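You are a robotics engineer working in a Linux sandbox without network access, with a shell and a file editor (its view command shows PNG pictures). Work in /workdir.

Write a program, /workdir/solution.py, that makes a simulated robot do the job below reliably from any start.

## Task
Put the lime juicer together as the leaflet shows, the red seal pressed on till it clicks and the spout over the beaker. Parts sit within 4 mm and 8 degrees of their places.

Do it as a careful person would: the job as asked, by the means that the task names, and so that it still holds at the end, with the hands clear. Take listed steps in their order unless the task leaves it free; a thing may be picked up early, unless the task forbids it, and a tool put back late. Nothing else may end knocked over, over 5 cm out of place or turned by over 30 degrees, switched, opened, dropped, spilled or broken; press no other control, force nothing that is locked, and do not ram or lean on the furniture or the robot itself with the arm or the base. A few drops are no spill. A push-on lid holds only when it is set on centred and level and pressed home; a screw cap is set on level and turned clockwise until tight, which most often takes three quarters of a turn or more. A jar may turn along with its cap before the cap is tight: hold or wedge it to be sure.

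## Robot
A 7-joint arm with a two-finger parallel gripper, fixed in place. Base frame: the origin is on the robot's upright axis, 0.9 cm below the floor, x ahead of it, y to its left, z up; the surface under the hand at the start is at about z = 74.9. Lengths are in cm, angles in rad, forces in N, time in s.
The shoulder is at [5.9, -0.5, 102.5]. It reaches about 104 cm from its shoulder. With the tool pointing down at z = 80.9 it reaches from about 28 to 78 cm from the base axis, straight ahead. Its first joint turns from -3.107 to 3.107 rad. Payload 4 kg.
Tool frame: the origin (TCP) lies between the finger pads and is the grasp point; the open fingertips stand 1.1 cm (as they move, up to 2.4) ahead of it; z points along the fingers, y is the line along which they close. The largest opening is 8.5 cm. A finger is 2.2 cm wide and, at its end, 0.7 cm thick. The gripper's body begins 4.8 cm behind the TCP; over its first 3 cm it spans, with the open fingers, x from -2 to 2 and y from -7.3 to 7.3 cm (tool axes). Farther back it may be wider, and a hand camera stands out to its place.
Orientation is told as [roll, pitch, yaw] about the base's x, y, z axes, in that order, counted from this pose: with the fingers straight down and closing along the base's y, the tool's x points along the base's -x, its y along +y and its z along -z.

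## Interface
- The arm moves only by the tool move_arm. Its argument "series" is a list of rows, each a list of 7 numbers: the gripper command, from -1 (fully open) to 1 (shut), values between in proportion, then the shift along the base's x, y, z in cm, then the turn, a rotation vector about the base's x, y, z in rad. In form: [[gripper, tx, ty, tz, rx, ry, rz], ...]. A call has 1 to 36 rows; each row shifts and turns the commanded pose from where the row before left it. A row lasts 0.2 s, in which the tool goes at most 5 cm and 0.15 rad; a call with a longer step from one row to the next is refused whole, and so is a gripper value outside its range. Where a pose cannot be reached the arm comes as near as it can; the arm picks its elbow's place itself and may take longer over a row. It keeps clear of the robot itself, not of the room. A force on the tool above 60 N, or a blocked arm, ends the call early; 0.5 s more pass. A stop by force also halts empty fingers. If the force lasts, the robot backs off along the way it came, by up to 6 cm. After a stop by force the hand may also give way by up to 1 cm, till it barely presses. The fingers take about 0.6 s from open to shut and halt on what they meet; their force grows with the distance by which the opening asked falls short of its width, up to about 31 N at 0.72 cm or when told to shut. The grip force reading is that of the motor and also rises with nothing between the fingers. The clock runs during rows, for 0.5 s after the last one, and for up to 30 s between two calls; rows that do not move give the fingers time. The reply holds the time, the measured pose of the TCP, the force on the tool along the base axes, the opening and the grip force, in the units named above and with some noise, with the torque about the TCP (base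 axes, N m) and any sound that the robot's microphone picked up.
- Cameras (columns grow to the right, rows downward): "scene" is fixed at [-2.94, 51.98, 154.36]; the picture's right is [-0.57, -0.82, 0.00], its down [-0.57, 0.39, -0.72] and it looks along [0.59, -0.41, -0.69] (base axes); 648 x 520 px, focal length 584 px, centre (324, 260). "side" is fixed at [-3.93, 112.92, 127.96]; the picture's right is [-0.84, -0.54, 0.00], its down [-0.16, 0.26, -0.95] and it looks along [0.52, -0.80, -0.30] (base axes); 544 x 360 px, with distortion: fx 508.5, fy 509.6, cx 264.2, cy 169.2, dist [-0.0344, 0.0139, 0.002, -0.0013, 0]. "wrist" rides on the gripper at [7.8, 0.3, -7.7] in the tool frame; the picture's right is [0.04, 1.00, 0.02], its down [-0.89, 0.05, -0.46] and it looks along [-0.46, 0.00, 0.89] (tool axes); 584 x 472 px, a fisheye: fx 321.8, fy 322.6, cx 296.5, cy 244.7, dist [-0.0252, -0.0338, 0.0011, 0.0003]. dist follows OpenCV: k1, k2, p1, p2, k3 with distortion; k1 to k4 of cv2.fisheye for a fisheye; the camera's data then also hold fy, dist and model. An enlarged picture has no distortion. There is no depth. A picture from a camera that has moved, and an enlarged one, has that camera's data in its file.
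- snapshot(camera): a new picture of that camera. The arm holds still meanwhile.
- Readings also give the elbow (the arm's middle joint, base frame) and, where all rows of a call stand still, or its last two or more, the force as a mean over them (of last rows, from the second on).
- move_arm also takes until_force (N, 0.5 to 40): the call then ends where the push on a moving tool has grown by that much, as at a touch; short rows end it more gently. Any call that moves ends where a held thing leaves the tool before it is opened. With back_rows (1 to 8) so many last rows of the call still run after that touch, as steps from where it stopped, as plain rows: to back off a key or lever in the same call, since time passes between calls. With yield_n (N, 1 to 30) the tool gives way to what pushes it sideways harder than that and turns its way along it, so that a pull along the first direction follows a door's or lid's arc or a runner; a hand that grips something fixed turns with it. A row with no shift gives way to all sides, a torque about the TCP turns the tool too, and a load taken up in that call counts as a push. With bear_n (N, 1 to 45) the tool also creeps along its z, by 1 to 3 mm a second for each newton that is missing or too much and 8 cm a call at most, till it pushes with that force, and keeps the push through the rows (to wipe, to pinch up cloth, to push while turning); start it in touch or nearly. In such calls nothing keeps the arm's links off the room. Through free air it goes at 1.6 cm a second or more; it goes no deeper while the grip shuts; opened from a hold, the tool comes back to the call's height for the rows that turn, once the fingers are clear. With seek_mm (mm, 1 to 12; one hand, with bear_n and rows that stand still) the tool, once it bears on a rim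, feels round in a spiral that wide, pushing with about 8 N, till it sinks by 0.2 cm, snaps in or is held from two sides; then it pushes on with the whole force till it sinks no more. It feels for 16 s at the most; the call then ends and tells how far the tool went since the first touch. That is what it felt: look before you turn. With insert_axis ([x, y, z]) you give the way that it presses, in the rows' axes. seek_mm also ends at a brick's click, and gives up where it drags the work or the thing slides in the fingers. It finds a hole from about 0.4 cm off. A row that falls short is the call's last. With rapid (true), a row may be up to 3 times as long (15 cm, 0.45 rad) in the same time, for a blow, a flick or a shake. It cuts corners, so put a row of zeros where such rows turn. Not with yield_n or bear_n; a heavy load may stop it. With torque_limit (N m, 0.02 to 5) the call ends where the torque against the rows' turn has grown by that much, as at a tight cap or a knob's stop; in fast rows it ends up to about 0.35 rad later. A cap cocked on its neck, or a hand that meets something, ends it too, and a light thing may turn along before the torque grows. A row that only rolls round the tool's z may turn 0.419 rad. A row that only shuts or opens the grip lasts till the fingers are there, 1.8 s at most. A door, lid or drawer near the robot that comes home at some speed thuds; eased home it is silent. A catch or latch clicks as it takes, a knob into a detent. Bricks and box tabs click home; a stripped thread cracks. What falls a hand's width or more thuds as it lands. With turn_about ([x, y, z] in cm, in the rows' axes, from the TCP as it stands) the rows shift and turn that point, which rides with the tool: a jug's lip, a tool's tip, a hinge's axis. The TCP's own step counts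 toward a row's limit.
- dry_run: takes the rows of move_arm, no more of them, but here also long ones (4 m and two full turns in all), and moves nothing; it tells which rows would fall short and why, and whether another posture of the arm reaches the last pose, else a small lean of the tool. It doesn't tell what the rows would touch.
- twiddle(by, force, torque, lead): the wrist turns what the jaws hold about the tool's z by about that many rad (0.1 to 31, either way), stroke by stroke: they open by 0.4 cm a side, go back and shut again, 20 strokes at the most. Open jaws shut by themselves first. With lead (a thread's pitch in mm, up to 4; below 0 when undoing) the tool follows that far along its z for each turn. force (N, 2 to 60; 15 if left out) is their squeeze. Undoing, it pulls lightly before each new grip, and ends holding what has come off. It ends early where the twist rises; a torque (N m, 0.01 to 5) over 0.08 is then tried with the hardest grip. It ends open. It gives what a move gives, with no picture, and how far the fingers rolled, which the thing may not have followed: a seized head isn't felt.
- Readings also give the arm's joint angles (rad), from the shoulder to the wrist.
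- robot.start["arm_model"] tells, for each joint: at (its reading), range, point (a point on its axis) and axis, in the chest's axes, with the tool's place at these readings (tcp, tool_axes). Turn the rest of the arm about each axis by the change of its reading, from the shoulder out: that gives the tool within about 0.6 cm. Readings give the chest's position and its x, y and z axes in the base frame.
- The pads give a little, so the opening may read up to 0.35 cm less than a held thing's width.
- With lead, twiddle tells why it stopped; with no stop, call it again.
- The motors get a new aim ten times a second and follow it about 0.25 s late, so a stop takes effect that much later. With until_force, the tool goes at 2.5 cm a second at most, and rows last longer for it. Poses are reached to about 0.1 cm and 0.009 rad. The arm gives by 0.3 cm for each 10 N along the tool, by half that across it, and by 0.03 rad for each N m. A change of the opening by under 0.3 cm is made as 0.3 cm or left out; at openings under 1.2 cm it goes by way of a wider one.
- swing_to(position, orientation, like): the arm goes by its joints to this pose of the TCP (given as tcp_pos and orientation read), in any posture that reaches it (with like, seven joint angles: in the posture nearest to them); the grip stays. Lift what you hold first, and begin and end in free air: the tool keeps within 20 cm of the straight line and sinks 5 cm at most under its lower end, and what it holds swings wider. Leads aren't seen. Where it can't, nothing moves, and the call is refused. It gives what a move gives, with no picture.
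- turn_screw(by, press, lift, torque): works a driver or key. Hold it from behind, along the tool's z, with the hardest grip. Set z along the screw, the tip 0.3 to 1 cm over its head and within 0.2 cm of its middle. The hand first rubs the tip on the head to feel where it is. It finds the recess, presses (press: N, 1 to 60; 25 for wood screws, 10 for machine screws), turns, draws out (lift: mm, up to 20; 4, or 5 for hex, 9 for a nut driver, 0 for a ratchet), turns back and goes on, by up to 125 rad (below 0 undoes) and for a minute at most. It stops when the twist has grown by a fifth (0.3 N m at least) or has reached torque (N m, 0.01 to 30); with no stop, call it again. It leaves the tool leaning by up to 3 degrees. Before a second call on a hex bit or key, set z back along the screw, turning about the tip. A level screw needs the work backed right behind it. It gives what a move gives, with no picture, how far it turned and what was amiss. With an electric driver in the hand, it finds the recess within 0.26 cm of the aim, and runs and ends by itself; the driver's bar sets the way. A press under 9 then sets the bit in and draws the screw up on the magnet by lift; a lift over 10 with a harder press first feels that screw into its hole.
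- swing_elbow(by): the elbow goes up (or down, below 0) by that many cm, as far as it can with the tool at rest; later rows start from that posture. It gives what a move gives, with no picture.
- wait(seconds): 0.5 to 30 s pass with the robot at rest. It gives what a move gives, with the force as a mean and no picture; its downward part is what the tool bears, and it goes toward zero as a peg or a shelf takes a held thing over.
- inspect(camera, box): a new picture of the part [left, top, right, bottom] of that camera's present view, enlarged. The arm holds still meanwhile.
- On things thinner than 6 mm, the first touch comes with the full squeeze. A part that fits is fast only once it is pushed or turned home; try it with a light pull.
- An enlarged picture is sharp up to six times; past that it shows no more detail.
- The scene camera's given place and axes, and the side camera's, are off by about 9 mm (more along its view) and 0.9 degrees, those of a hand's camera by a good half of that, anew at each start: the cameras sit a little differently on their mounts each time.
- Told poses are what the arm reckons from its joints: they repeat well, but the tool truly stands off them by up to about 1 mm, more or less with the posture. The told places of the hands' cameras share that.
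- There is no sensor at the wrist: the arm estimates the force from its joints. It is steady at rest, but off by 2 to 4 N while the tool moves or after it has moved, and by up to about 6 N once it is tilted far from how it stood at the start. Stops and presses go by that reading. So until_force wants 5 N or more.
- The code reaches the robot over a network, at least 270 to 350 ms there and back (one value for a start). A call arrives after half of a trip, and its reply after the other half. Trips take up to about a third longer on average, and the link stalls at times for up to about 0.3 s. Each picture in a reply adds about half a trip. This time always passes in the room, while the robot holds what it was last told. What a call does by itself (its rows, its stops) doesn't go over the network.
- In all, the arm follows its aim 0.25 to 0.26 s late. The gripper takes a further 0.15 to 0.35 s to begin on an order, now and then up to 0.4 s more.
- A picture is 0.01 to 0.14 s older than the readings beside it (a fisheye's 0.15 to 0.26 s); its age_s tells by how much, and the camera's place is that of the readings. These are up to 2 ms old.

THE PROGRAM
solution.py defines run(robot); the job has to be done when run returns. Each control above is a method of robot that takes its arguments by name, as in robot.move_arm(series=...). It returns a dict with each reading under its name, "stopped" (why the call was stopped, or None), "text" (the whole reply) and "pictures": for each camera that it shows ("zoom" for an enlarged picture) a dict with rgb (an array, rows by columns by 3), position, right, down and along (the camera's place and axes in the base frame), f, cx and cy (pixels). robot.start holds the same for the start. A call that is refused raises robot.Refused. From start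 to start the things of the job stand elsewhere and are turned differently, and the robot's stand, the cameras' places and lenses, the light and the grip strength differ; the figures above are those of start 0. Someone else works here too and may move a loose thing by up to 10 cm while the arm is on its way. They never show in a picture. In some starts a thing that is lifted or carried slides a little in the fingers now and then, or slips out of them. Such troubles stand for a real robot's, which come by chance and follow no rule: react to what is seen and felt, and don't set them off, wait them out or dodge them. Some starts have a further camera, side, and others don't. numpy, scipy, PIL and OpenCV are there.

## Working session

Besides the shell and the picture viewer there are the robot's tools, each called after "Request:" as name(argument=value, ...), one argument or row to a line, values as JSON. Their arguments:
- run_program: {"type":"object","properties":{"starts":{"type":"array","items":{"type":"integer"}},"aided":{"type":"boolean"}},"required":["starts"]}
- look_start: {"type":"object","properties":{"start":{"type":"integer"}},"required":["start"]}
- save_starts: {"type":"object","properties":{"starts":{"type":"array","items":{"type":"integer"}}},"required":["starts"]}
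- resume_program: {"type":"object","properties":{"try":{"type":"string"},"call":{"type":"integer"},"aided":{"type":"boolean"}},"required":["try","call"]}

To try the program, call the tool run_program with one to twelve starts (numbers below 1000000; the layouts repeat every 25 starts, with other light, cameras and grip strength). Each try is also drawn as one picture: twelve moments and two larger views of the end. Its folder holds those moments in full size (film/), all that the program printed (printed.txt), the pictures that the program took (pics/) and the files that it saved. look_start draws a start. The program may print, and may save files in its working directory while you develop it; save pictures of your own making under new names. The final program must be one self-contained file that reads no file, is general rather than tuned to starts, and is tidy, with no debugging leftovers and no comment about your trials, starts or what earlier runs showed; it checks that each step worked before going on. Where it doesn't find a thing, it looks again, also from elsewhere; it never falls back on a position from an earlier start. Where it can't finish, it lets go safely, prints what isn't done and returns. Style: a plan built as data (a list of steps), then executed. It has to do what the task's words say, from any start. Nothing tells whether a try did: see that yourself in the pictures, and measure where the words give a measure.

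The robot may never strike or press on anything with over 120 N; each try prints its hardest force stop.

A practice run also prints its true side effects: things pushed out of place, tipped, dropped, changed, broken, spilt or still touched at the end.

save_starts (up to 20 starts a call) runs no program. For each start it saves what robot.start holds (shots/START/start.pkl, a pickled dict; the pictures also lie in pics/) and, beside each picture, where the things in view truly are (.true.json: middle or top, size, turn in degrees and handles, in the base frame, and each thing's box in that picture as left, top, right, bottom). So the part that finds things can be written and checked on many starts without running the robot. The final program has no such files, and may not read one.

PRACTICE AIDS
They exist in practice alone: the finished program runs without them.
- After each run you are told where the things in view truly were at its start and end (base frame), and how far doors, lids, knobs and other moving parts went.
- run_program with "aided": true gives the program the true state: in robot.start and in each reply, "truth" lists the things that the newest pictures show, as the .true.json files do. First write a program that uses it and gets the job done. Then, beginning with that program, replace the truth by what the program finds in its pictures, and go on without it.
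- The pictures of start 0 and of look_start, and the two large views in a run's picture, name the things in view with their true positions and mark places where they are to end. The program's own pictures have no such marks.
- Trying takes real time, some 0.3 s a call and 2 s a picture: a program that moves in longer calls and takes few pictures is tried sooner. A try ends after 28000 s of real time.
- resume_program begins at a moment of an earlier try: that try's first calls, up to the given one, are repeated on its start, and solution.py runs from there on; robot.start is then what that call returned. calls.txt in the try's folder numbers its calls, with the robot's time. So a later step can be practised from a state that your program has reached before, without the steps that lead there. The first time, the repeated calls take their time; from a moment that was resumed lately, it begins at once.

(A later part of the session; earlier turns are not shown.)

View /tmp/a.png

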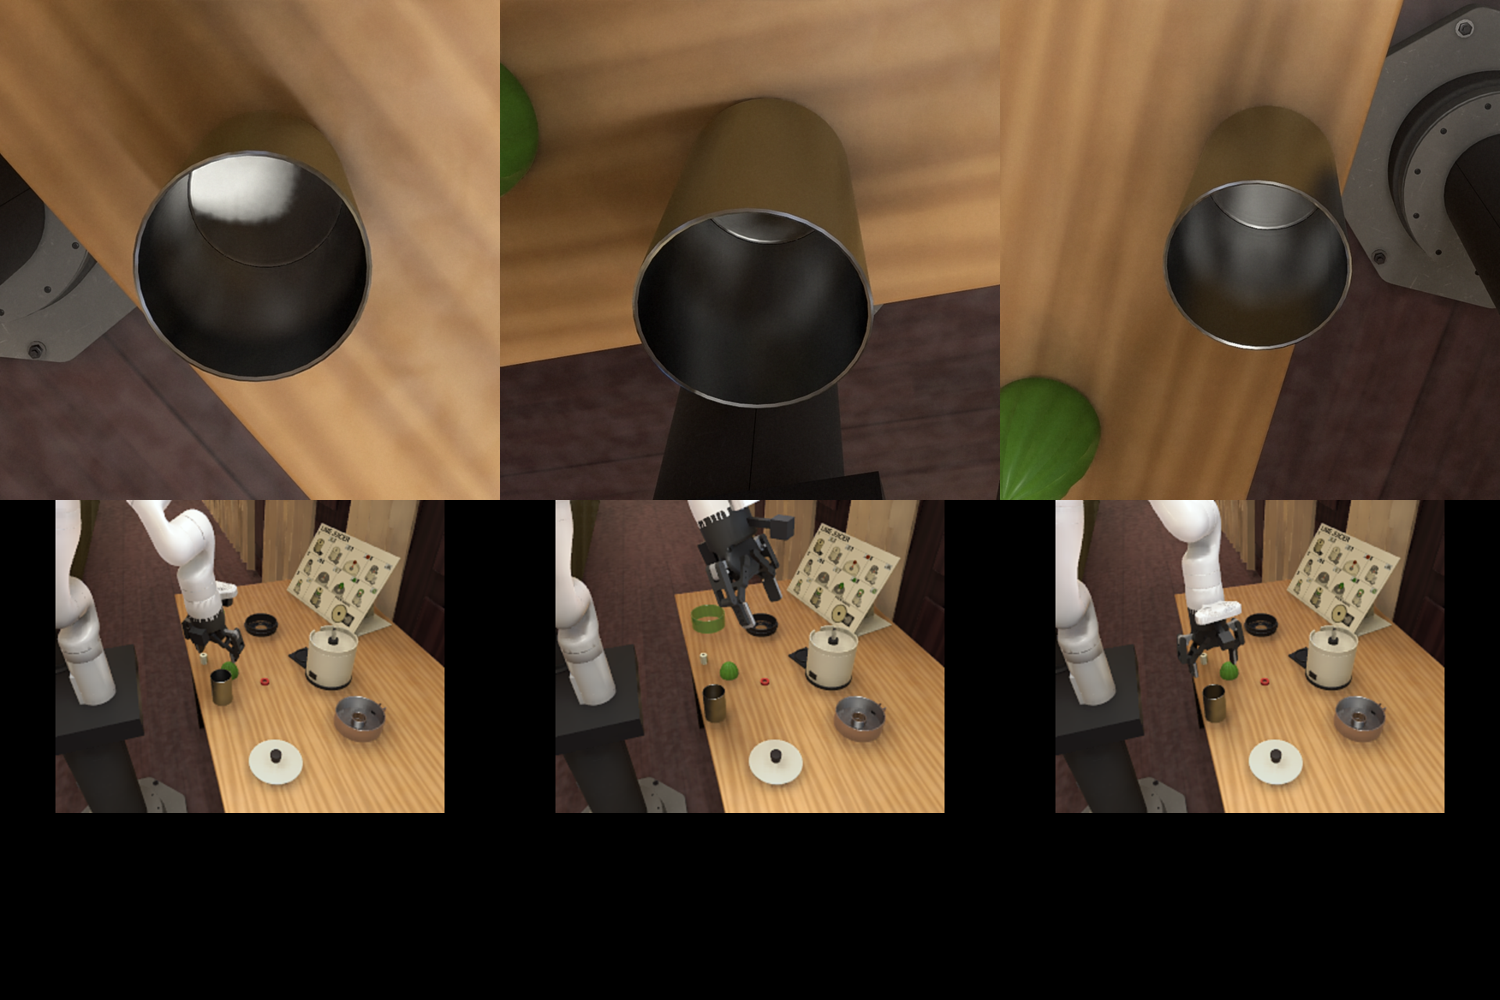

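```bash
cd /workdir && sed -n 1560,2009p solution.py
```

```text
            room.bodies["base"] = fit.body
        room.table, room.scale = fit.body.position[2], fit.body.scale
        self.calibrated = True

    def find_base(self, survey):
        """Finds the base, with all that has been put on it so far."""
        room = self.room
        riders = [room.bodies[name].moved(inverse(room.bodies["base"].pose)) for name in room.stack[1:]]
        spread = doubt(0.4, yaw=0.15) if self.calibrated else doubt(1.0, 0.7, 0, 0.15, 0.03, 0.5)
        sureness, base = survey.find("base", [], spread, riders)
        if sureness < LEAST_SURENESS:
            raise Trouble("the base is not found")
        if self.calibrated:
            room.update(base)
            self.locate("base", [self.look_at(base, 30)], doubt(0.3, yaw=0.05))
        else:
            room.bodies = {"base": base, "leaflet": survey.find_leaflet()}
            self.calibrate()
            room.bodies["leaflet"] = survey.find_leaflet()

    def examine(self, step, spot):
        """Looks at a spot from two sides; tells how sure it is that the part is there, and how it lies."""
        room = self.room
        part = Body(step.part, pose(spot), room.scale)
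        part = part.moved(pose(-UP * part.height / 2))
        views = [self.look_at(part, 24, heading, 0.1, margin=3.0) for heading in (-1.0, 1.0)]
        fit = fit_any_way(part, (0, 0.35, *step.tilts), views, room.others())
        part = fit.body
        sureness = fit.match - 0.14 * (room.altitude(part) > LOW_PARTS)  # on the juicer, more edges fit by chance
        if (sureness < LEAST_SURENESS or fit.worst < LEAST_MATCH or not room.supports(part)
                or not any(has_its_colour(part, view, self.wood) for view in views)):
            return 0.0, None
        if ON_HEAD in step.tilts:  # its two ends look much alike: see one of them from the front
            heading = wrap(np.arctan2(*part.pose[1::-1, 2]) - self.arm.bearing(spot), np.pi)
            views.append(self.look_at(part, 24, heading, 0.45 - 0.65 * np.sin(tilt_of(part.pose))))
            ends = [Fit(way, views, doubt(0.1, 0.1, 0.03, 0.05), room.others()) for way in (part, part.flipped())]
            part = max(ends, key=lambda fit: fit.evidence).body
        if room.stands(part):
            part = part.at(pose((*part.position[:2], room.table), UP * yaw_of(part.pose)))
        return sureness, part

    def search(self, step, survey=None):
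        """Looks for the part where it is thought to be, then where the survey shows its colour.

        It is taken to be where it shows best. One that rests on the table ends the search.
        """
        last = [self.room.bodies.pop(step.part).middle] if step.part in self.room.bodies else []
        hints = survey.spots(step.part, step.seat[2], self.room.others()) if survey else []
        spots = last + [spot for spot in hints if not last or np.linalg.norm(spot - last[0]) > 2]
        finds = [(0.0, None)]
        for spot in spots:
            with suppress(NoWay):
                finds.append(self.examine(step, spot))
            sureness, part = finds[-1]
            if sureness > 0.65 or (sureness > 0.5 and self.room.altitude(part) < 0.3):
                break
        sureness, part = max(finds, key=lambda find: find[0])
        if part:
            self.room.bodies[step.part] = part

    def is_in_place(self, name, views):
        fit = self.fit(name, views, doubt(0.1, 0.05, yaw=0.01))
        return fit.seen < 100 or fit.match > WIDE_MATCH

    def survey(self, suspect=None):
        """Looks at the whole table and finds everything anew.

        The suspect step's part gets a close look, and so does any that is missing or has been knocked off the juicer.
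        """
        room, in_hand = self.room, self.arm.held and self.arm.held.name
        aside = (0, 0.17, -0.17)[self.misses % 3]
        views = self.overview(aside)
        survey = Survey(views, self.first_views.setdefault(aside, views), room)
        self.wood = survey.wood
        self.misses += 1
        loose = [step for step in sorted(PLAN, key=lambda step: (step == suspect, list(MARKS).index(step.part)))
                 if step.part not in (*room.stack, in_hand) and not room.is_on_stack(step.part)]
        last_seen = {step.part: room.bodies.pop(step.part, None) for step in loose}
        if not self.calibrated or not self.is_in_place("base", views):
            self.find_base(survey)
        for step in loose:
            sureness, body = survey.find(step.part, room.others(), doubt(0.3, yaw=0.15))
            if sureness > LEAST_SURENESS:
                room.bodies[step.part] = body
            elif in_hand and last_seen[step.part]:  # it may be behind what the hand holds
                room.bodies[step.part] = last_seen[step.part]
        if not len(room.outline):
            room.outline = cv2.convexHull(np.float32(np.concatenate([body.points[:, :2] for body in room.others()])))
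        if in_hand:
            return
        for step in loose[::-1]:
            if step == suspect or step.part not in room.bodies:
                self.search(step, survey)
        for step in PLAN:
            if step.part in OUTER_PARTS and step.part in room.stack and not self.is_in_place(step.part, views):
                room.stack.remove(step.part)
                self.search(step, survey)
        if all(step.part in room.bodies for step in PLAN):
            self.misses = 0

    def locate(self, name, views, spread):
        """Measures a thing anew. A loose part that is not there any more is forgotten."""
        if not self.room.stands(self.room.bodies[name]):
            spread = np.maximum(spread, doubt(0.15, 0.15, 0.03, 0.03))
        fit = self.fit(name, views, spread)
        if fit.worst < LEAST_MATCH:
            if name not in self.room.stack:
                del self.room.bodies[name]
            raise Trouble(f"the {name} is not where it was")
        self.room.update(fit.body)
        return fit.body

    def glance(self, part, spread):
        """Locates a part from where the hand is, unless something hides it from there."""
        if self.in_sight(part.name, self.arm.pose) < 0.3:
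            return part
        return self.locate(part.name, [self.arm.look(part.points)], spread)

    def find_turn(self, name, view):
        """Tries a located part every way round, since one flat, rib or wall looks much like the next."""
        part, others = self.room.bodies[name], self.room.others(name)
        fits = [Fit(part.at(part.pose @ spin(turn)), [view], doubt(0.08, yaw=0.06), others)
                for turn in np.arange(0, part.shape.repeat + 0.01, 0.13)]
        self.room.update(max(fits, key=lambda fit: fit.evidence).body)
        return self.room.bodies[name]

    def measure_held(self, grip):
        """Measures how the held part sits between the pads, along which it may slide and pivot."""
        arm = self.arm
        view = arm.look(arm.load_at(arm.pose).points)
        pinch = apply(view.tool, UP * (fingertip(arm.opening) - (grip.high - grip.low) / 2))
        squashed = replace(view.held, scale=view.held.scale * (1 - grip.soft / grip.width / 7))
        for slack in (1, 3):
            fit = Fit(squashed, [view], slack * doubt((0.2, 0.04), 0.25, (0.012, 0.06), 0.04), self.room.others(),
                      pivot=pose(pinch, UP * hand_angles(view.tool)[0]))
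            if fit.match > LEAST_MATCH + 0.15 * (slack == 1):
                arm.held = fit.body.moved(inverse(view.tool))
                arm.held.scale = view.held.scale
                return
        raise Trouble(f"the {arm.held.name} has shifted in the fingers")


# ---------------------------------------------------------------- the job

ATTEMPTS = 8
NUDGES = [(0, 0), (0, 0), (0.13, 0), (-0.07, 0.11), (-0.07, -0.11)]  # tried in turn when a part does not go in
PRESS = Grip(1.5, 1.0, 1.1)  # the fingertips on the seal, one on each side of the shaft
HARDEST_PRESS = 50.0
AWKWARD = 4.5  # a grasp that costs more is worth a detour


class Job:
    """Carries out the steps of the plan."""

    def __init__(self, robot):
        self.arm = Arm(robot)
        self.room = Room(self.arm)
        self.eyes = Eyes(self.room)
        self.grip = None  # by which the hand holds a part
        self.troubles = (Trouble, robot.Refused)

    @property
    def steps_left(self):
        return [step for step in PLAN if step.part not in self.room.stack]

    def seat(self, step):
        """The pose in which the part belongs."""
        base = self.room.bodies["base"]
        return pose(base.to_world(np.array(step.seat)), UP * yaw_of(base.pose))

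    def is_seated(self, step):
        if step.part not in self.room.bodies:
            return False
        part, seat = self.room.bodies[step.part], self.seat(step)
        twist = wrap(yaw_of(part.pose) - yaw_of(seat), step.period) if step.period else 0.0
        return np.linalg.norm(part.position - seat[:3, 3]) < 0.3 and tilt_of(part.pose) < 0.06 and abs(twist) < 0.13

    def tool_for(self, goal):
        return goal @ inverse(self.arm.held.pose)

    def pick(self, part, grasp, view):
        """Comes down on the part, measuring it again on the way, and takes it."""
        arm, room, hold = self.arm, self.room, grasp.hold
        part.pose = part.pose @ spin(grasp.pick.turn)
        above = part.top + 1.0 - apply(part.pose @ hold, hand_points(grasp.pick.opening)[0])[:, 2].min()
        room.travel(raised(part.pose @ hold, above + 3))
        part = self.eyes.locate(part.name, [view, arm.look(part.points)], doubt(0.1, 0.05, yaw=0.03))
        arm.set_opening(grasp.pick.opening)
        arm.ease(raised(part.pose @ hold, above))
        arm.ease(raised(part.pose @ hold, 0.3))
        part = self.eyes.glance(part, doubt(0.05, yaw=0.005))
        arm.align(part.pose @ hold)
        self.take(part, grasp.grip)

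    def pick_by_edge(self, part, stroke):
        """Takes a lid that rests on its knob."""
        arm = self.arm
        self.room.travel(raised(stroke[0], LOW_PARTS + HEADROOM))
        arm.set_opening(EDGE_OPENING)
        self.eyes.glance(part, doubt(0.1))
        for tool in stroke:
            arm.ease(tool)
        side = -np.sign(arm.pose[2, 1])  # of the lower finger, toward which the knob points
        self.take(part.at(arm.pose @ pose((0, -side * EDGE.width / 2, fingertip(EDGE.width) + EDGE.low),
                                          (-side * np.pi / 2, 0, 0))), EDGE)

    def take(self, part, grip):
        """Shuts the fingers on the part and lifts it a little."""
        arm = self.arm
        arm.set_opening(grip.soft and grip.width * part.scale - grip.soft)
        if abs(arm.opening - grip.width * part.scale) > 0.45 or arm.opening < 0.15:
            raise Trouble(f"the fingers missed the {part.name}")
        del self.room.bodies[part.name]
        arm.held, self.grip = part.moved(inverse(arm.pose)), grip
        arm.least_opening, arm.clicks = max(arm.opening - 0.6, 0.1), 0
        arm.ease(raised(arm.aim, 1.5))

    def lower(self, goal):
        """Lowers the held part gently, giving way where it rubs; tells how far above the goal it came to a stop."""
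        arm = self.arm
        idle, left = arm.force, arm.load_at(arm.pose).position[2] - goal[2, 3]
        for _ in range(5):
            arm.line(raised(arm.aim, -left - 0.15), 0.15, rest=1, until_force=6)
            before, left = left, arm.load_at(arm.pose).position[2] - goal[2, 3]
            if left < 0.25 or left > before - 0.25:
                break
            arm.line(pose(0.025 * (arm.force - idle) * [1, 1, 0]) @ arm.aim)
        return left

    def release(self, opening):
        arm = self.arm
        part = arm.load_at(arm.pose)
        self.room.bodies[part.name], arm.held = part, None
        arm.set_opening(opening)
        if self.grip.on_head:  # a finger may be in the part's hole, with the part leaning on it
            arm.line(arm.aim @ pose(-9 * UP), 0.4)
        arm.line(raised(arm.aim, max(part.top + 5.5 - arm.pose[2, 3], 3)), 1.5, rest=1)

    def sight(self, step, turn):
        """Measures the held part and, unless that hides it, the juicer; gives the pose to aim the part at.

        That lies halfway between the base's axis and the axis of what the part sits on.
        """
        self.eyes.measure_held(self.grip)
        if self.eyes.in_sight("base", self.arm.pose) > 0.12:
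            self.eyes.locate("base", [self.arm.look(self.room.stack_points)], doubt(0.1, 0.03, yaw=0.005))
        off_centre = self.room.bodies[step.onto].position - self.room.bodies["base"].position
        return pose(off_centre * [0.5, 0.5, 0]) @ self.seat(step) @ spin(turn)

    def insert(self, step, place):
        """Carries the held part to the juicer, lowers it onto its seat and lets go."""
        arm, room, turn = self.arm, self.room, place.turn
        hover = self.seat(step) @ spin(turn)
        hover[2, 3] = room.skyline + 3
        if step.hover:
            hover[:3, 3] = room.bodies["base"].to_world(np.array(step.hover))
        elif self.eyes.in_sight("base", self.tool_for(hover)) < 0.15:
            hover[:2, 3] -= 5 * unit(self.tool_for(hover)[:2, 0])
        room.travel(self.tool_for(hover))
        if not step.hover:
            arm.raise_elbow()
        goal = self.sight(step, turn)
        corner = raised(goal, (hover - goal)[2, 3])
        if step.hover and room.clearance(arm.held.at(corner).points) == 0:  # down first, then in under the spout
            corner = raised(hover, (goal - hover)[2, 3] + step.depth + 1.0)
        arm.ease(self.tool_for(corner))
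        arm.ease(self.tool_for(raised(goal, step.depth + 1.0)))
        for number, nudge in enumerate(NUDGES):
            goal = pose((*nudge, 0)) @ self.sight(step, turn)
            arm.align(self.tool_for(raised(goal, step.depth + 0.5)))
            if self.lower(goal) < 0.4:
                return self.release(place.opening)
            arm.line(self.tool_for(raised(goal, step.depth + 1.0)), 0.5, rest=1)
            if step.part == "cone":  # its socket lies under every second rib
                turn += step.period * (-1) ** number
                arm.align(self.tool_for(raised(self.seat(step) @ spin(turn), step.depth + 1.0)))
        raise Trouble(f"the {step.part} does not go in")

    def put_down(self, step):
        """Leaves the held part on a bare spot of the table."""
        arm = self.arm
        tool, opening = best_rest(self.room, step, self.grip)
        self.room.travel(raised(tool, LOW_PARTS + HEADROOM))
        if not arm.line(raised(tool, 0.8), 0.5, until_force=8):
            arm.line(raised(tool, -0.15), 0.15, rest=1, until_force=6)
        self.release(opening)
        arm.set_opening(FULL_OPENING)

    def push_free(self, step):
        """Slides a part that lies too close to something for the fingers into the open."""
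        arm = self.arm
        part = self.room.bodies[step.part]
        start, end = best_push(self.room, step, part)
        above = part.top - self.room.table + 2
        self.room.travel(raised(start, above + 3))
        arm.set_opening(0.0)
        self.eyes.glance(part, doubt(0.1))
        arm.ease(start)
        arm.line(end, 0.4, rest=1, until_force=6)
        self.room.update(part.moved(pose(0.8 * (arm.pose - start)[:3, 3])))
        arm.line(between(arm.aim, start, 0.15), 0.5)
        arm.line(raised(arm.aim, above + 3), 1.5, rest=1)
        arm.set_opening(FULL_OPENING)

    def rearrange(self, step, part, view):
        """Brings a part that lies or is hard to get at nearer to standing in the open."""
        stroke = rests_on_knob(part) and edge_stroke(self.room, part)
        grasp = not rests_on_knob(part) and best_grasp(self.room, step, part)
        if stroke:
            self.pick_by_edge(part, stroke)
        elif grasp:
            self.pick(part, grasp, view)
        if self.arm.held:
            self.put_down(step)
        else:
            self.push_free(step)
        if not grasp or tilt_of(part.pose) > 0.1:
            self.eyes.search(step)

    def fetch(self, step):
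        """Takes the part with a grasp in which it can be set on its seat, and gives that grasp."""
        arm, room, eyes = self.arm, self.room, self.eyes
        for moves in range(5):
            if step.part not in room.bodies:
                raise Trouble(f"the {step.part} is not found")
            view = eyes.look_at(room.bodies[step.part], 22)
            arm.raise_elbow()
            eyes.locate(step.part, [view], doubt(0.4, yaw=0.2))
            part = eyes.find_turn(step.part, view)
            grasp = best_grasp(room, step, part, self.seat(step))
            if grasp and (grasp.cost < AWKWARD or moves):
                self.pick(part, grasp, view)
                return grasp
            self.rearrange(step, part, view)
        raise Trouble(f"the hand cannot get at the {step.part}")

    def press(self, step):
        """Presses the seal down, harder and harder, until it clicks. The hand gives way to forces from the side."""
        arm, part = self.arm, self.room.bodies[step.part].at(self.seat(step))
        grasp = best_grasp(self.room, replace(step, grips=(PRESS,), period=np.pi / 3), part)
        if grasp is None:
            raise Trouble(f"the hand cannot get at the {step.part}")
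        tool = part.pose @ spin(grasp.pick.turn) @ grasp.hold
        self.room.travel(raised(tool, step.depth + 1.0))
        arm.set_opening(PRESS.width * part.scale)
        arm.align(raised(tool, step.depth))
        arm.ease(raised(tool, 0.6))
        idle = arm.force
        arm.line(raised(tool, -0.1), 0.15, rest=1, until_force=6)
        for _ in range(24):
            if arm.clicks or arm.force[2] > HARDEST_PRESS:
                break
            arm.follow([pose(0.025 * (arm.force - idle) * [1, 1, 0] - 0.27 * UP) @ arm.aim], rest=2)
        for _ in range(12):
            if arm.force[2] < 7:
                break
            arm.follow([pose(0.025 * (arm.force - idle) * [1, 1, 0] + 0.6 * UP) @ arm.aim], rest=1)
        arm.line(raised(tool, step.depth + 2), 1.0, rest=1)
        if not arm.clicks:
            raise Trouble(f"the {step.part} does not click")

    def check_seat(self, step):
        """Looks from two sides whether the part sits where it belongs."""
        arm, room, eyes = self.arm, self.room, self.eyes
        part = room.bodies[step.part]
        arm.set_opening(FULL_OPENING)
        views = [arm.look(part.points), eyes.look_at(part, 20, lean=0.6)]
        eyes.locate("base", [arm.look(room.stack_points)], doubt(0.1, 0.03, yaw=0.01))
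        eyes.locate(part.name, views, doubt(0.15, 0.3, 0.05, 0.1))
        if not self.is_seated(step):
            raise Trouble(f"the {step.part} does not sit right")

    def carry_out(self, step):
        """One try at a step; the part counts as fitted only once it has been seen on its seat."""
        if self.is_seated(step):
            self.check_seat(step)
        else:
            grasp = self.fetch(step)
            self.insert(step, grasp.place)
        if step.clicks and not self.arm.clicks:
            self.press(step)
        self.check_seat(step)
        self.room.stack.append(step.part)

    def back_off(self):
        """Frees the hand from whatever it does not carry and lifts it clear of everything."""
        arm = self.arm
        if not arm.held:
            arm.set_opening(min(arm.opening + 0.8, FULL_OPENING))
        arm.line(arm.drawn_in(raised(arm.aim, max(self.room.skyline + 10 - arm.pose[2, 3], 0))), 1.5, rest=1)
        if not arm.held:
            arm.set_opening(FULL_OPENING)

    def recover(self, step):
        """Gets back to an empty hand and a table on which everything is known."""
        self.back_off()
        self.eyes.survey(suspect=step if self.eyes.calibrated else None)
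        if self.arm.held:
            self.put_down(step)

    def complete(self, step):
        """Tries a step until it has worked or an earlier one has come undone; tells whether the job can go on."""
        for attempt in range(ATTEMPTS):
            try:
                if attempt:
                    self.recover(step)
                elif not self.eyes.calibrated:
                    self.eyes.survey()
                if step == self.steps_left[0]:
                    self.carry_out(step)
                return True
            except self.troubles as trouble:
                print(f"{step.part}: {str(trouble).partition(';')[0]}")
        return False

    def give_up(self, step):
        """Sets down what the hand holds, if need be on whatever is right under it, and takes the hand away."""
        arm = self.arm
        with suppress(*self.troubles):
            if arm.held:
                self.back_off()
                self.put_down(step)
        with suppress(*self.troubles):
            if arm.held:
                arm.line(raised(arm.aim, self.room.table - arm.pose[2, 3]), 0.3, until_force=6)
                self.release(min(arm.opening + 1, FULL_OPENING))
        with suppress(*self.troubles):
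            self.back_off()

    def review(self):
        """A last look, from well clear of the juicer; tells whether all parts are still in place."""
        try:
            self.eyes.survey()
        except self.troubles as trouble:
            print(f"The last look failed: {trouble}")
        return not self.steps_left


def run(robot):
    """Goes through the plan in its order; a step that has come undone is done again."""
    job = Job(robot)
    for _ in range(2 * len(PLAN)):
        step = job.steps_left[0]
        if not job.complete(step):
            job.give_up(step)
            break
        if not job.steps_left and job.review():
            print("The juicer is put together.")
            return
    print("Not done:", ", ".join(step.part for step in job.steps_left))
```

```bash
cd /workdir && sed -n 860,1060p solution.py
```

```text
class NoWay(Trouble):
    """The hand cannot get somewhere; nothing has moved."""


class Arm:
    """Moves the tool and takes the hand camera's pictures."""

    def __init__(self, robot):
        self.robot, self.reading = robot, robot.start
        self.aim, self.command = self.pose, -1.0
        self.clicks = 0
        model = robot.start["arm_model"]
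        joints, chest = np.array(model["point"]), np.array(robot.start["chest position"])
        self.shoulder = chest + [*joints[0, :2], joints[1, 2]]
        self.upper, self.lower, self.hand = np.linalg.norm(
            np.diff([joints[1], joints[3], joints[5], model["tcp"]], axis=0), axis=1)
        self.shortest, self.longest = 27.0, self.upper + self.lower - 1.1
        self.mount = np.zeros(6)
        self.lens = inverse(self.pose) @ View(robot.start["pictures"]["wrist"], self.mount).told
        self.held = None  # the body in the fingers, with its pose in the tool frame
        self.least_opening = 0.0  # fingers that close farther have lost it

    @property
    def pose(self):
        matrix = pose(self.reading["tcp_pos"])
        matrix[:3, :3] = Rotation.from_euler("xyz", self.reading["orientation"]).as_matrix() @ np.diag([-1, 1, -1])
        return matrix

    @property
    def opening(self):
        return self.reading["grip_width"]

    @property
    def force(self):
        return np.array(self.reading["contact_force"])

    def wrist(self, poses):
        """The wrist's centre as seen from the shoulder."""
        return poses[..., :3, 3] - self.hand * poses[..., :3, 2] - self.shoulder

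    def bearing(self, point):
        return np.arctan2(point[1] - self.shoulder[1], point[0] - self.shoulder[0])

    def posture(self, poses):
        """Joint angles that reach each pose with the elbow up."""
        poses = np.reshape(poses, (-1, 4, 4))
        wrist = self.wrist(poses)
        span = np.linalg.norm(wrist, axis=1)
        swing = np.arctan2(wrist[:, 1], wrist[:, 0])
        cosine = (span ** 2 - self.upper ** 2 - self.lower ** 2) / (2 * self.upper * self.lower)
        bend = np.arccos(np.clip(cosine, -1, 1))
        lift = np.arccos(wrist[:, 2] / span) - np.arctan2(np.sin(bend), self.upper / self.lower + np.cos(bend))
        forearm = Rotation.from_euler("ZY", np.c_[swing, lift + bend]).as_matrix()
        rest = forearm.transpose(0, 2, 1) @ poses[:, :3, :3]
        return np.c_[swing, lift, 0 * lift, bend, -np.arctan2(rest[:, 1, 2], rest[:, 0, 2]),
                     np.arccos(np.clip(rest[:, 2, 2], -1, 1)), np.arctan2(rest[:, 2, 1], rest[:, 2, 0])]

    def strain(self, poses):
        """0 for poses that are easy to reach, 1 for each joint at its limit, infinite beyond."""
        joints = self.posture(poses)
        span = np.linalg.norm(self.wrist(np.reshape(poses, (-1, 4, 4))), axis=1)
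        ranges = [(span, self.longest - 4, self.longest), (span, self.shortest + 3, self.shortest),
                  (abs(joints[:, 4]), 1.0, 1.5), (joints[:, 5], 1.65, 1.92), (joints[:, 5], 0.45, 0.2),
                  (abs(joints[:, 6]), 1.6, 2.8)]
        shares = np.array([np.maximum((value - easy) / (limit - easy), 0) for value, easy, limit in ranges])
        return np.where(shares.max(0) > 1.02, np.inf, (shares ** 2).sum(0))

    def bulk(self):
        """Points on the hand and on what it holds, in the tool frame."""
        points = box_points(finger_boxes(self.opening) + HOUSING, 2.5)
        return np.r_[points, self.held.points[::3]] if self.held else points

    def elbow(self, tool):
        """Where the elbow is when it is up."""
        swing, lift = self.posture(tool)[0, :2]
        return self.shoulder + self.upper * (np.sin(lift) * toward(swing) + np.cos(lift) * UP)

    def forearm(self, tool):
        """Points on the underside of the forearm."""
        line = np.linspace(self.elbow(tool), self.shoulder + self.wrist(tool), 12)
        return (line[:, None] + np.r_[circle(4.0, -3.0, np.arange(6.0)), [-5 * UP]]).reshape(-1, 3)

    def drawn_in(self, matrix):
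        """The pose, shifted level toward or from the shoulder as far as the arm's length demands."""
        wrist = self.wrist(matrix)
        limits = np.sqrt(np.maximum(np.array([self.shortest, self.longest]) ** 2 - wrist[2] ** 2, 0))
        distance = np.hypot(*wrist[:2])
        return pose(wrist * [1, 1, 0] * (np.clip(distance, *limits) / distance - 1)) @ matrix

    def to_polar(self, matrix):
        """Bearing, distance and height of a pose, then its heading from that bearing, its lean and its roll."""
        bearing, (heading, lean, roll) = self.bearing(matrix[:3, 3]), hand_angles(matrix)
        distance = np.hypot(*(matrix[:2, 3] - self.shoulder[:2]))
        return np.array([bearing, distance, matrix[2, 3], wrap(heading - bearing), lean, roll])

    def from_polar(self, polar):
        bearing, distance, height, heading, lean, roll = polar
        place = self.shoulder[:2] + distance * toward(bearing)[:2]
        return hand_pose([*place, height], bearing + heading, lean, roll)

    def _note(self, reading):
        """Takes a reply. The joints stick a little, so a small miss corrects the aim only in part."""
        self.reading = reading
        if reading["stopped"] or self.error(self.aim) > 0.5:
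            self.aim = self.pose
        self.aim = between(self.aim, self.pose, max(0.25, 1 - 0.15 / (self.error(self.aim) + 1e-6)))
        heard = reading["text"].partition("heard:")[2].partition("\n")[0]
        self.clicks += "snap" in heard or "click" in heard
        if self.held and ("left the" in str(reading["stopped"]) or self.opening < self.least_opening):
            name, self.held = self.held.name, None
            raise Trouble(f"the {name} has slipped out of the fingers")

    def follow(self, poses, rest=0, **options):
        """Goes through the poses, one a row, then rests for some rows. Tells why it stopped early, if it did."""
        poses = poses + [poses[-1] if poses else self.aim] * rest
        for first in range(0, len(poses), 36):
            trail = [self.aim, *poses[first:first + 36]]
            rows = [[self.command, *(b - a)[:3, 3], *turn_between(a, b)] for a, b in zip(trail, trail[1:])]
            self.aim = trail[-1]
            self._note(self.robot.move_arm(series=np.array(rows).tolist(), **options))
            if self.reading["stopped"] or "out of reach" in self.reading["text"]:
                return self.reading["stopped"] or "out of reach"
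        return None

    def line(self, goal, stride=3.0, rest=0, **options):
        length, turn = np.linalg.norm([(goal - self.aim)[:3, 3], turn_between(self.aim, goal)], axis=1)
        count = int(max(length / stride, turn / 0.12)) + 1
        return self.follow([between(self.aim, goal, (k + 1) / count) for k in range(count)], rest, **options)

    def error(self, goal):
        """How far the tool is from a pose; a turn counts as it would 8 cm from the TCP."""
        return np.hypot(np.linalg.norm((goal - self.pose)[:3, 3]), 8 * np.linalg.norm(turn_between(self.pose, goal)))

    def align(self, goal):
        """Goes straight to a pose nearby and corrects what is left over."""
        for _ in range(3):
            stopped = self.line(goal, 2.0, rest=1)
            if stopped:
                raise Trouble(stopped)
            if self.error(goal) < 0.1:
                break

    def ease(self, goal):
        """Goes straight to a pose and expects to touch nothing on the way."""
        stopped = self.line(goal, 1.0, until_force=9)
        if stopped:
            raise Trouble(stopped)

    def set_opening(self, opening):
        """Moves the fingers and waits until they are there or have halted."""
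        command = float(np.clip(1 - 2 * opening / FULL_OPENING, -1, 1))
        if command == self.command and abs(self.opening - opening) < 0.1:
            return
        self.command = command
        self.follow([], rest=6)
        for _ in range(3):
            before = self.opening
            if abs(before - opening) < 0.1:
                break
            self.follow([], rest=2)
            if abs(self.opening - before) < 0.03:
                break

    def raise_elbow(self):
        """The elbow drifts sideways over many moves; this brings it back up. It wants room round the hand."""
        posture = self.posture(self.pose)[0]
        if abs(wrap(posture - self.reading["joint angles"])).max() < 0.45:
            return
        try:
            self._note(self.robot.swing_to(position=self.reading["tcp_pos"], orientation=self.reading["orientation"],
                                           like=posture.tolist()))
        except self.robot.Refused:
            self._note(self.robot.swing_elbow(by=10))

    def lift_elbow(self):
        """Lifts an elbow that has sunk far, with the hand at rest."""
        sag = self.elbow(self.pose)[2] - self.reading["elbow"][2]
        if sag > 10:
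            with suppress(self.robot.Refused):
                self._note(self.robot.swing_elbow(by=float(sag - 2)))

    def load_at(self, tool):
        """The held body as it stands with the tool at a pose."""
        return self.held and self.held.at(tool @ self.held.pose)

    def view_from(self, tool, picture=None):
        """The hand camera with the tool at a pose; without a picture it serves to plan with."""
        view = View(picture or self.robot.start["pictures"]["wrist"], self.mount)
        if picture is None:
            view.told = tool @ self.lens
        view.tool = view.told @ inverse(self.lens)
        view.opening, view.held = self.opening, self.load_at(view.tool)
        return view

    def look(self, points=None):
        """A new picture, enlarged round the points if there are any."""
        box = None if points is None else self.view_from(self.pose).box_round(points)
        if box is None:
            return self.view_from(self.pose, self.robot.snapshot(camera="wrist")["pictures"]["wrist"])
        return self.view_from(self.pose, self.robot.inspect(camera="wrist", box=box)["pictures"]["zoom"])
```

Request:
run_program(
  starts=[1021,1022,1023,1024,1025,1026,1027,1028,1029,1030,1031,1032],
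  aided=false,
)

```text
start 1021: the program ran to its end; ended at 540 s after 289 calls; force stops 0; side effects: none; picture: runs/034_start1021/film.png
truly, at the start (base frame, cm): juicer base middle [71.8, -4.0, 81.3], turned 35.0 degrees; juice beaker middle [62.7, -24.8, 77.3], turned 123.0 degrees; juice bowl middle [58.9, -42.8, 75.2], turned -80.0 degrees; pulp sieve middle [74.3, 18.2, 74.7], turned 84.0 degrees; drive coupling middle [48.3, -16.9, 74.7], turned -67.0 degrees; reamer cone middle [52.1, 7.8, 75.4], turned 17.0 degrees; splash guard middle [80.2, -28.8, 75.6], turned 44.0 degrees; juicer lid middle [55.1, 24.5, 74.9], turned 157.0 degrees; shaft seal middle [45.4, 5.5, 73.6], turned 8.0 degrees
truly, at the end (base frame, cm): juicer base middle [71.8, -4.0, 81.3], turned 35.0 degrees; juice beaker middle [77.2, -0.3, 78.3], turned -171.0 degrees; juice bowl middle [70.3, -5.1, 87.1], turned 35.0 degrees; pulp sieve middle [68.9, -6.0, 89.1], turned 103.0 degrees; drive coupling middle [68.9, -6.1, 88.6], turned -25.0 degrees; reamer cone middle [69.0, -6.1, 90.5], turned 35.0 degrees; splash guard middle [68.9, -6.0, 91.9], turned 78.0 degrees; juicer lid middle [68.9, -6.0, 95.4], turned 117.0 degrees; shaft seal middle [68.9, -6.1, 86.6], turned -18.0 degrees
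The juicer is put together.

start 1022: the program ran to its end; ended at 563 s after 291 calls; force stops 0; side effects: none; picture: runs/034_start1022/film.png
truly, at the start (base frame, cm): juicer base middle [60.5, -14.3, 82.3], turned -99.0 degrees; juice beaker middle [76.6, -3.1, 78.5], turned 11.0 degrees; juice bowl middle [64.0, 12.2, 76.5], turned 88.0 degrees; pulp sieve middle [48.5, 17.9, 76.0], turned -128.0 degrees; drive coupling middle [56.3, -29.2, 76.1], turned -17.0 degrees; reamer cone middle [47.0, -2.4, 76.7], turned -35.0 degrees; splash guard middle [80.5, -28.8, 76.9], turned 128.0 degrees; juicer lid middle [48.3, -39.2, 76.2], turned 90.0 degrees; shaft seal middle [49.9, 4.3, 75.0], turned -124.0 degrees
truly, at the end (base frame, cm): juicer base middle [60.5, -14.3, 82.3], turned -99.0 degrees; juice beaker middle [59.7, -20.3, 79.5], turned 77.0 degrees; juice bowl middle [60.8, -12.5, 87.7], turned -98.0 degrees; pulp sieve middle [61.0, -11.0, 89.6], turned -167.0 degrees; drive coupling middle [61.0, -11.0, 89.2], turned -38.0 degrees; reamer cone middle [61.1, -11.0, 90.9], turned -38.0 degrees; splash guard middle [61.1, -11.0, 92.3], turned 148.0 degrees; juicer lid middle [61.1, -11.0, 95.6], turned 126.0 degrees; shaft seal middle [61.0, -10.9, 87.3], turned -144.0 degrees
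The juicer is put together.

start 1023: the program ran to its end; ended at 711 s after 355 calls; force stops 0; side effects: none; picture: runs/034_start1023/film.png
truly, at the start (base frame, cm): juicer base middle [52.6, -24.3, 81.1], turned -86.0 degrees; juice beaker middle [37.0, -31.1, 77.3], turned 127.0 degrees; juice bowl middle [37.1, -19.1, 75.3], turned 74.0 degrees; pulp sieve middle [45.6, 7.8, 74.7], turned -108.0 degrees; drive coupling middle [63.8, -4.8, 74.8], turned 104.0 degrees; reamer cone middle [69.0, -23.7, 75.4], turned -129.0 degrees; splash guard middle [59.9, 8.7, 75.6], turned 65.0 degrees; juicer lid middle [36.3, -47.7, 74.9], turned -16.0 degrees; shaft seal middle [38.9, -2.7, 73.7], turned 143.0 degrees
truly, at the end (base frame, cm): juicer base middle [52.6, -24.3, 81.1], turned -86.0 degrees; juice beaker middle [53.0, -30.4, 78.2], turned 86.0 degrees; juice bowl middle [52.6, -22.6, 86.5], turned -86.0 degrees; pulp sieve middle [52.5, -20.9, 88.4], turned -148.0 degrees; drive coupling middle [52.4, -21.0, 88.0], turned 94.0 degrees; reamer cone middle [52.5, -21.0, 89.7], turned -86.0 degrees; splash guard middle [52.5, -20.9, 91.0], turned 39.0 degrees; juicer lid middle [52.5, -21.0, 94.4], turned 17.0 degrees; shaft seal middle [52.4, -21.0, 86.1], turned 115.0 degrees
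bowl: the bowl does not go in
The juicer is put together.

start 1024: the program ran to its end; ended at 591 s after 302 calls; force stops 0; side effects: none; picture: runs/034_start1024/film.png
truly, at the start (base frame, cm): juicer base middle [60.1, -19.0, 81.6], turned 165.0 degrees; juice beaker middle [36.2, -5.9, 77.7], turned 107.0 degrees; juice bowl middle [56.8, 21.3, 75.6], turned 146.0 degrees; pulp sieve middle [36.8, 29.3, 75.0], turned -158.0 degrees; drive coupling middle [52.9, -4.0, 75.1], turned 12.0 degrees; reamer cone middle [37.8, 11.9, 75.7], turned 11.0 degrees; splash guard middle [77.6, -36.9, 76.0], turned -177.0 degrees; juicer lid middle [37.1, -42.1, 75.2], turned 38.0 degrees; shaft seal middle [47.8, 6.0, 74.0], turned 147.0 degrees
truly, at the end (base frame, cm): juicer base middle [60.1, -19.0, 81.6], turned 165.0 degrees; juice beaker middle [53.9, -17.3, 78.7], turned 107.0 degrees; juice bowl middle [62.0, -19.4, 87.3], turned 165.0 degrees; pulp sieve middle [63.6, -19.9, 89.3], turned 143.0 degrees; drive coupling middle [63.5, -19.8, 88.9], turned -15.0 degrees; reamer cone middle [63.6, -19.9, 90.7], turned -14.0 degrees; splash guard middle [63.6, -19.9, 92.1], turned -163.0 degrees; juicer lid middle [63.5, -19.9, 95.6], turned 84.0 degrees; shaft seal middle [63.5, -19.8, 86.9], turned 118.0 degrees
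beaker: the beaker is not where it was
The juicer is put together.

start 1025: the program ran to its end; ended at 612 s after 308 calls; force stops 0; side effects: none; picture: runs/034_start1025/film.png
truly, at the start (base frame, cm): juicer base middle [67.7, -1.2, 83.1], turned 114.0 degrees; juice beaker middle [50.4, -0.2, 79.1], turned -177.0 degrees; juice bowl middle [42.5, 28.3, 76.9], turned 133.0 degrees; pulp sieve middle [53.7, -40.4, 76.4], turned -77.0 degrees; drive coupling middle [70.2, -20.6, 76.4], turned 0.0 degrees; reamer cone middle [51.6, -20.5, 77.1], turned 31.0 degrees; splash guard middle [71.1, -34.7, 77.3], turned 117.0 degrees; juicer lid middle [62.8, 29.0, 76.6], turned 179.0 degrees; shaft seal middle [43.1, 13.9, 75.3], turned -72.0 degrees
truly, at the end (base frame, cm): juicer base middle [67.7, -1.2, 83.1], turned 114.0 degrees; juice beaker middle [65.1, 4.8, 80.0], turned -96.0 degrees; juice bowl middle [68.5, -2.9, 88.8], turned 114.0 degrees; pulp sieve middle [69.1, -4.4, 90.8], turned -39.0 degrees; drive coupling middle [69.1, -4.4, 90.4], turned 54.0 degrees; reamer cone middle [69.1, -4.4, 92.2], turned 54.0 degrees; splash guard middle [69.1, -4.4, 93.6], turned 114.0 degrees; juicer lid middle [69.1, -4.4, 97.1], turned 142.0 degrees; shaft seal middle [69.1, -4.4, 88.4], turned -94.0 degrees
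guard: the guard has slipped out of the fingers
The juicer is put together.

start 1026: the program ran to its end; ended at 525 s after 282 calls; force stops 0; side effects: none; picture: runs/034_start1026/film.png
truly, at the start (base frame, cm): juicer base middle [59.9, -0.7, 81.8], turned -180.0 degrees; juice beaker middle [40.3, -6.9, 77.9], turned 31.0 degrees; juice bowl middle [40.3, 29.0, 75.8], turned -4.0 degrees; pulp sieve middle [59.6, 22.6, 75.3], turned -158.0 degrees; drive coupling middle [40.7, 9.8, 75.3], turned -177.0 degrees; reamer cone middle [44.9, 5.8, 76.0], turned 132.0 degrees; splash guard middle [46.3, -40.2, 76.2], turned -100.0 degrees; juicer lid middle [52.4, -22.3, 75.5], turned -19.0 degrees; shaft seal middle [35.2, -16.4, 74.2], turned -15.0 degrees
truly, at the end (base frame, cm): juicer base middle [59.9, -0.7, 81.8], turned -180.0 degrees; juice beaker middle [53.6, -0.7, 78.9], turned 46.0 degrees; juice bowl middle [61.7, -0.6, 87.5], turned 180.0 degrees; pulp sieve middle [63.3, -0.7, 89.5], turned -173.0 degrees; drive coupling middle [63.3, -0.7, 89.0], turned -180.0 degrees; reamer cone middle [63.4, -0.7, 90.8], turned 120.0 degrees; splash guard middle [63.3, -0.7, 92.2], turned -54.0 degrees; juicer lid middle [63.4, -0.8, 95.7], turned 11.0 degrees; shaft seal middle [63.4, -0.7, 87.0], turned 15.0 degrees
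The juicer is put together.

start 1027: the program ran to its end; ended at 514 s after 273 calls; force stops 0; side effects: none; picture: runs/034_start1027/film.png
truly, at the start (base frame, cm): juicer base middle [54.5, -20.4, 81.1], turned 87.0 degrees; juice beaker middle [41.6, -1.0, 77.2], turned -100.0 degrees; juice bowl middle [68.2, -38.8, 75.1], turned 61.0 degrees; pulp sieve middle [43.8, 11.0, 74.6], turned 126.0 degrees; drive coupling middle [52.3, -2.5, 74.6], turned -121.0 degrees; reamer cone middle [45.6, -33.7, 75.2], turned -110.0 degrees; splash guard middle [66.1, 6.3, 75.5], turned -88.0 degrees; juicer lid middle [39.3, -52.1, 74.8], turned 160.0 degrees; shaft seal middle [75.1, -7.7, 73.5], turned -87.0 degrees
truly, at the end (base frame, cm): juicer base middle [54.5, -20.4, 81.1], turned 87.0 degrees; juice beaker middle [54.8, -14.0, 78.1], turned -12.0 degrees; juice bowl middle [54.3, -22.3, 86.7], turned 87.0 degrees; pulp sieve middle [54.3, -23.9, 88.7], turned 79.0 degrees; drive coupling middle [54.3, -23.8, 88.2], turned -93.0 degrees; reamer cone middle [54.4, -23.9, 90.0], turned -33.0 degrees; splash guard middle [54.3, -23.9, 91.4], turned -122.0 degrees; juicer lid middle [54.4, -23.9, 94.9], turned -172.0 degrees
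The juicer is put together.

start 1028: the program ran to its end; ended at 594 s after 311 calls; force stops 0; side effects: none; picture: runs/034_start1028/film.png
truly, at the start (base frame, cm): juicer base middle [64.9, -7.8, 81.6], turned 65.0 degrees; juice beaker middle [65.0, -29.6, 77.7], turned -55.0 degrees; juice bowl middle [87.9, -27.6, 75.7], turned 162.0 degrees; pulp sieve middle [70.1, 20.8, 75.2], turned -67.0 degrees; drive coupling middle [55.4, -34.2, 75.2], turned -121.0 degrees; reamer cone middle [48.8, -1.3, 75.8], turned -91.0 degrees; splash guard middle [50.4, 15.1, 76.1], turned -7.0 degrees; juicer lid middle [62.9, -48.1, 75.4], turned -136.0 degrees; shaft seal middle [45.6, -10.5, 74.1], turned 172.0 degrees
truly, at the end (base frame, cm): juicer base middle [64.9, -7.8, 81.6], turned 65.0 degrees; juice beaker middle [67.6, -2.0, 78.7], turned 41.0 degrees; juice bowl middle [64.2, -9.4, 87.0], turned 65.0 degrees; pulp sieve middle [63.5, -10.9, 89.0], turned -107.0 degrees; drive coupling middle [63.5, -10.9, 88.5], turned -115.0 degrees; reamer cone middle [63.5, -10.9, 90.3], turned -115.0 degrees; splash guard middle [63.5, -10.9, 91.7], turned -32.0 degrees; juicer lid middle [63.6, -10.9, 95.0], turned -100.0 degrees; shaft seal middle [63.5, -10.9, 86.6], turned -174.0 degrees
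The juicer is put together.

start 1029: the program ran to its end; ended at 577 s after 289 calls; force stops 0; side effects: none; picture: runs/034_start1029/film.png
truly, at the start (base frame, cm): juicer base middle [64.9, -19.3, 82.7], turned -90.0 degrees; juice beaker middle [46.3, -19.1, 78.7], turned -113.0 degrees; juice bowl middle [68.6, -47.7, 76.5], turned 65.0 degrees; pulp sieve middle [48.6, -41.0, 76.0], turned 172.0 degrees; drive coupling middle [51.5, -23.8, 76.0], turned -39.0 degrees; reamer cone middle [80.4, -29.7, 76.7], turned 85.0 degrees; splash guard middle [71.6, 3.6, 76.9], turned 7.0 degrees; juicer lid middle [64.2, 26.0, 76.2], turned 115.0 degrees; shaft seal middle [55.5, -0.2, 74.9], turned 85.0 degrees
truly, at the end (base frame, cm): juicer base middle [64.9, -19.3, 82.7], turned -90.0 degrees; juice beaker middle [65.0, -25.9, 79.7], turned -173.0 degrees; juice bowl middle [65.0, -17.4, 88.5], turned -90.0 degrees; pulp sieve middle [65.0, -15.7, 90.6], turned -172.0 degrees; drive coupling middle [64.9, -15.7, 90.1], turned 30.0 degrees; reamer cone middle [64.9, -15.7, 92.0], turned 90.0 degrees; splash guard middle [65.1, -15.7, 93.4], turned -24.0 degrees; juicer lid middle [65.1, -15.6, 97.0], turned 71.0 degrees; shaft seal middle [64.9, -15.7, 88.1], turned 70.0 degrees
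The juicer is put together.

start 1030: the program ran to its end; ended at 616 s after 304 calls; force stops 0; side effects: none; picture: runs/034_start1030/film.png
truly, at the start (base frame, cm): juicer base middle [68.1, -17.4, 81.7], turned -58.0 degrees; juice beaker middle [39.6, -25.1, 77.8], turned -95.0 degrees; juice bowl middle [67.1, -39.2, 75.8], turned 47.0 degrees; pulp sieve middle [68.0, 5.6, 75.2], turned -177.0 degrees; drive coupling middle [48.1, -19.1, 75.3], turned -78.0 degrees; reamer cone middle [38.3, -13.7, 75.9], turned 95.0 degrees; splash guard middle [43.1, -35.5, 76.1], turned 66.0 degrees; juicer lid middle [50.6, 12.1, 75.4], turned 169.0 degrees; shaft seal middle [58.3, -0.5, 74.2], turned -44.0 degrees
truly, at the end (base frame, cm): juicer base middle [68.2, -17.4, 81.7], turned -58.0 degrees; juice beaker middle [71.5, -22.8, 78.8], turned -74.0 degrees; juice bowl middle [67.3, -15.9, 87.2], turned -59.0 degrees; pulp sieve middle [66.5, -14.6, 89.1], turned 154.0 degrees; drive coupling middle [66.4, -14.6, 88.7], turned -58.0 degrees; reamer cone middle [66.4, -14.6, 90.5], turned 62.0 degrees; splash guard middle [66.4, -14.5, 91.8], turned 81.0 degrees; juicer lid middle [66.4, -14.6, 95.2], turned 141.0 degrees; shaft seal middle [66.4, -14.5, 86.8], turned -58.0 degrees
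bowl: the bowl has slipped out of the fingers
The juicer is put together.

start 1031: the program ran to its end; ended at 545 s after 280 calls; force stops 0; side effects: none; picture: runs/034_start1031/film.png
truly, at the start (base frame, cm): juicer base middle [64.7, -8.4, 81.1], turned -92.0 degrees; juice beaker middle [45.9, -13.9, 77.2], turned 0.0 degrees; juice bowl middle [61.6, 40.3, 75.1], turned 36.0 degrees; pulp sieve middle [41.5, 31.5, 74.6], turned 148.0 degrees; drive coupling middle [46.2, 7.6, 74.6], turned 70.0 degrees; reamer cone middle [55.4, 10.9, 75.2], turned -113.0 degrees; splash guard middle [82.4, -29.2, 75.5], turned -120.0 degrees; juicer lid middle [52.9, -29.8, 74.8], turned 96.0 degrees; shaft seal middle [48.5, -1.4, 73.5], turned -176.0 degrees
truly, at the end (base frame, cm): juicer base middle [64.7, -8.4, 81.1], turned -92.0 degrees; juice beaker middle [64.5, -14.7, 78.1], turned -76.0 degrees; juice bowl middle [64.7, -6.5, 86.7], turned -92.0 degrees; pulp sieve middle [64.8, -4.9, 88.7], turned 101.0 degrees; drive coupling middle [64.7, -4.9, 88.3], turned 28.0 degrees; reamer cone middle [64.8, -4.9, 90.0], turned -152.0 degrees; splash guard middle [64.8, -4.9, 91.5], turned -92.0 degrees; juicer lid middle [64.7, -4.9, 94.9], turned 125.0 degrees; shaft seal middle [64.8, -5.0, 86.3], turned 153.0 degrees
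The juicer is put together.

start 1032: the program ran to its end; ended at 612 s after 289 calls; force stops 0; side effects: none; picture: runs/034_start1032/film.png
truly, at the start (base frame, cm): juicer base middle [61.0, -2.8, 83.3], turned -107.0 degrees; juice beaker middle [35.4, 2.7, 79.2], turned -141.0 degrees; juice bowl middle [60.7, 17.4, 77.1], turned -81.0 degrees; pulp sieve middle [62.7, -36.4, 76.5], turned 159.0 degrees; drive coupling middle [33.6, -27.0, 76.6], turned -104.0 degrees; reamer cone middle [35.6, -12.1, 77.2], turned -130.0 degrees; splash guard middle [40.0, 21.9, 77.5], turned -47.0 degrees; juicer lid middle [37.3, -44.0, 76.7], turned -86.0 degrees; shaft seal middle [48.5, -1.0, 75.4], turned 42.0 degrees
truly, at the end (base frame, cm): juicer base middle [61.0, -2.8, 83.3], turned -107.0 degrees; juice beaker middle [59.2, -9.0, 80.2], turned 112.0 degrees; juice bowl middle [61.7, -1.0, 89.1], turned -107.0 degrees; pulp sieve middle [62.1, 0.6, 91.1], turned -170.0 degrees; drive coupling middle [62.1, 0.7, 90.7], turned -47.0 degrees; reamer cone middle [62.2, 0.7, 92.6], turned -107.0 degrees; splash guard middle [62.2, 0.6, 94.0], turned -79.0 degrees; juicer lid middle [62.2, 0.6, 97.6], turned -28.0 degrees; shaft seal middle [62.1, 0.7, 88.7], turned -18.0 degrees
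bowl: the bowl is not where it was
The juicer is put together.
```

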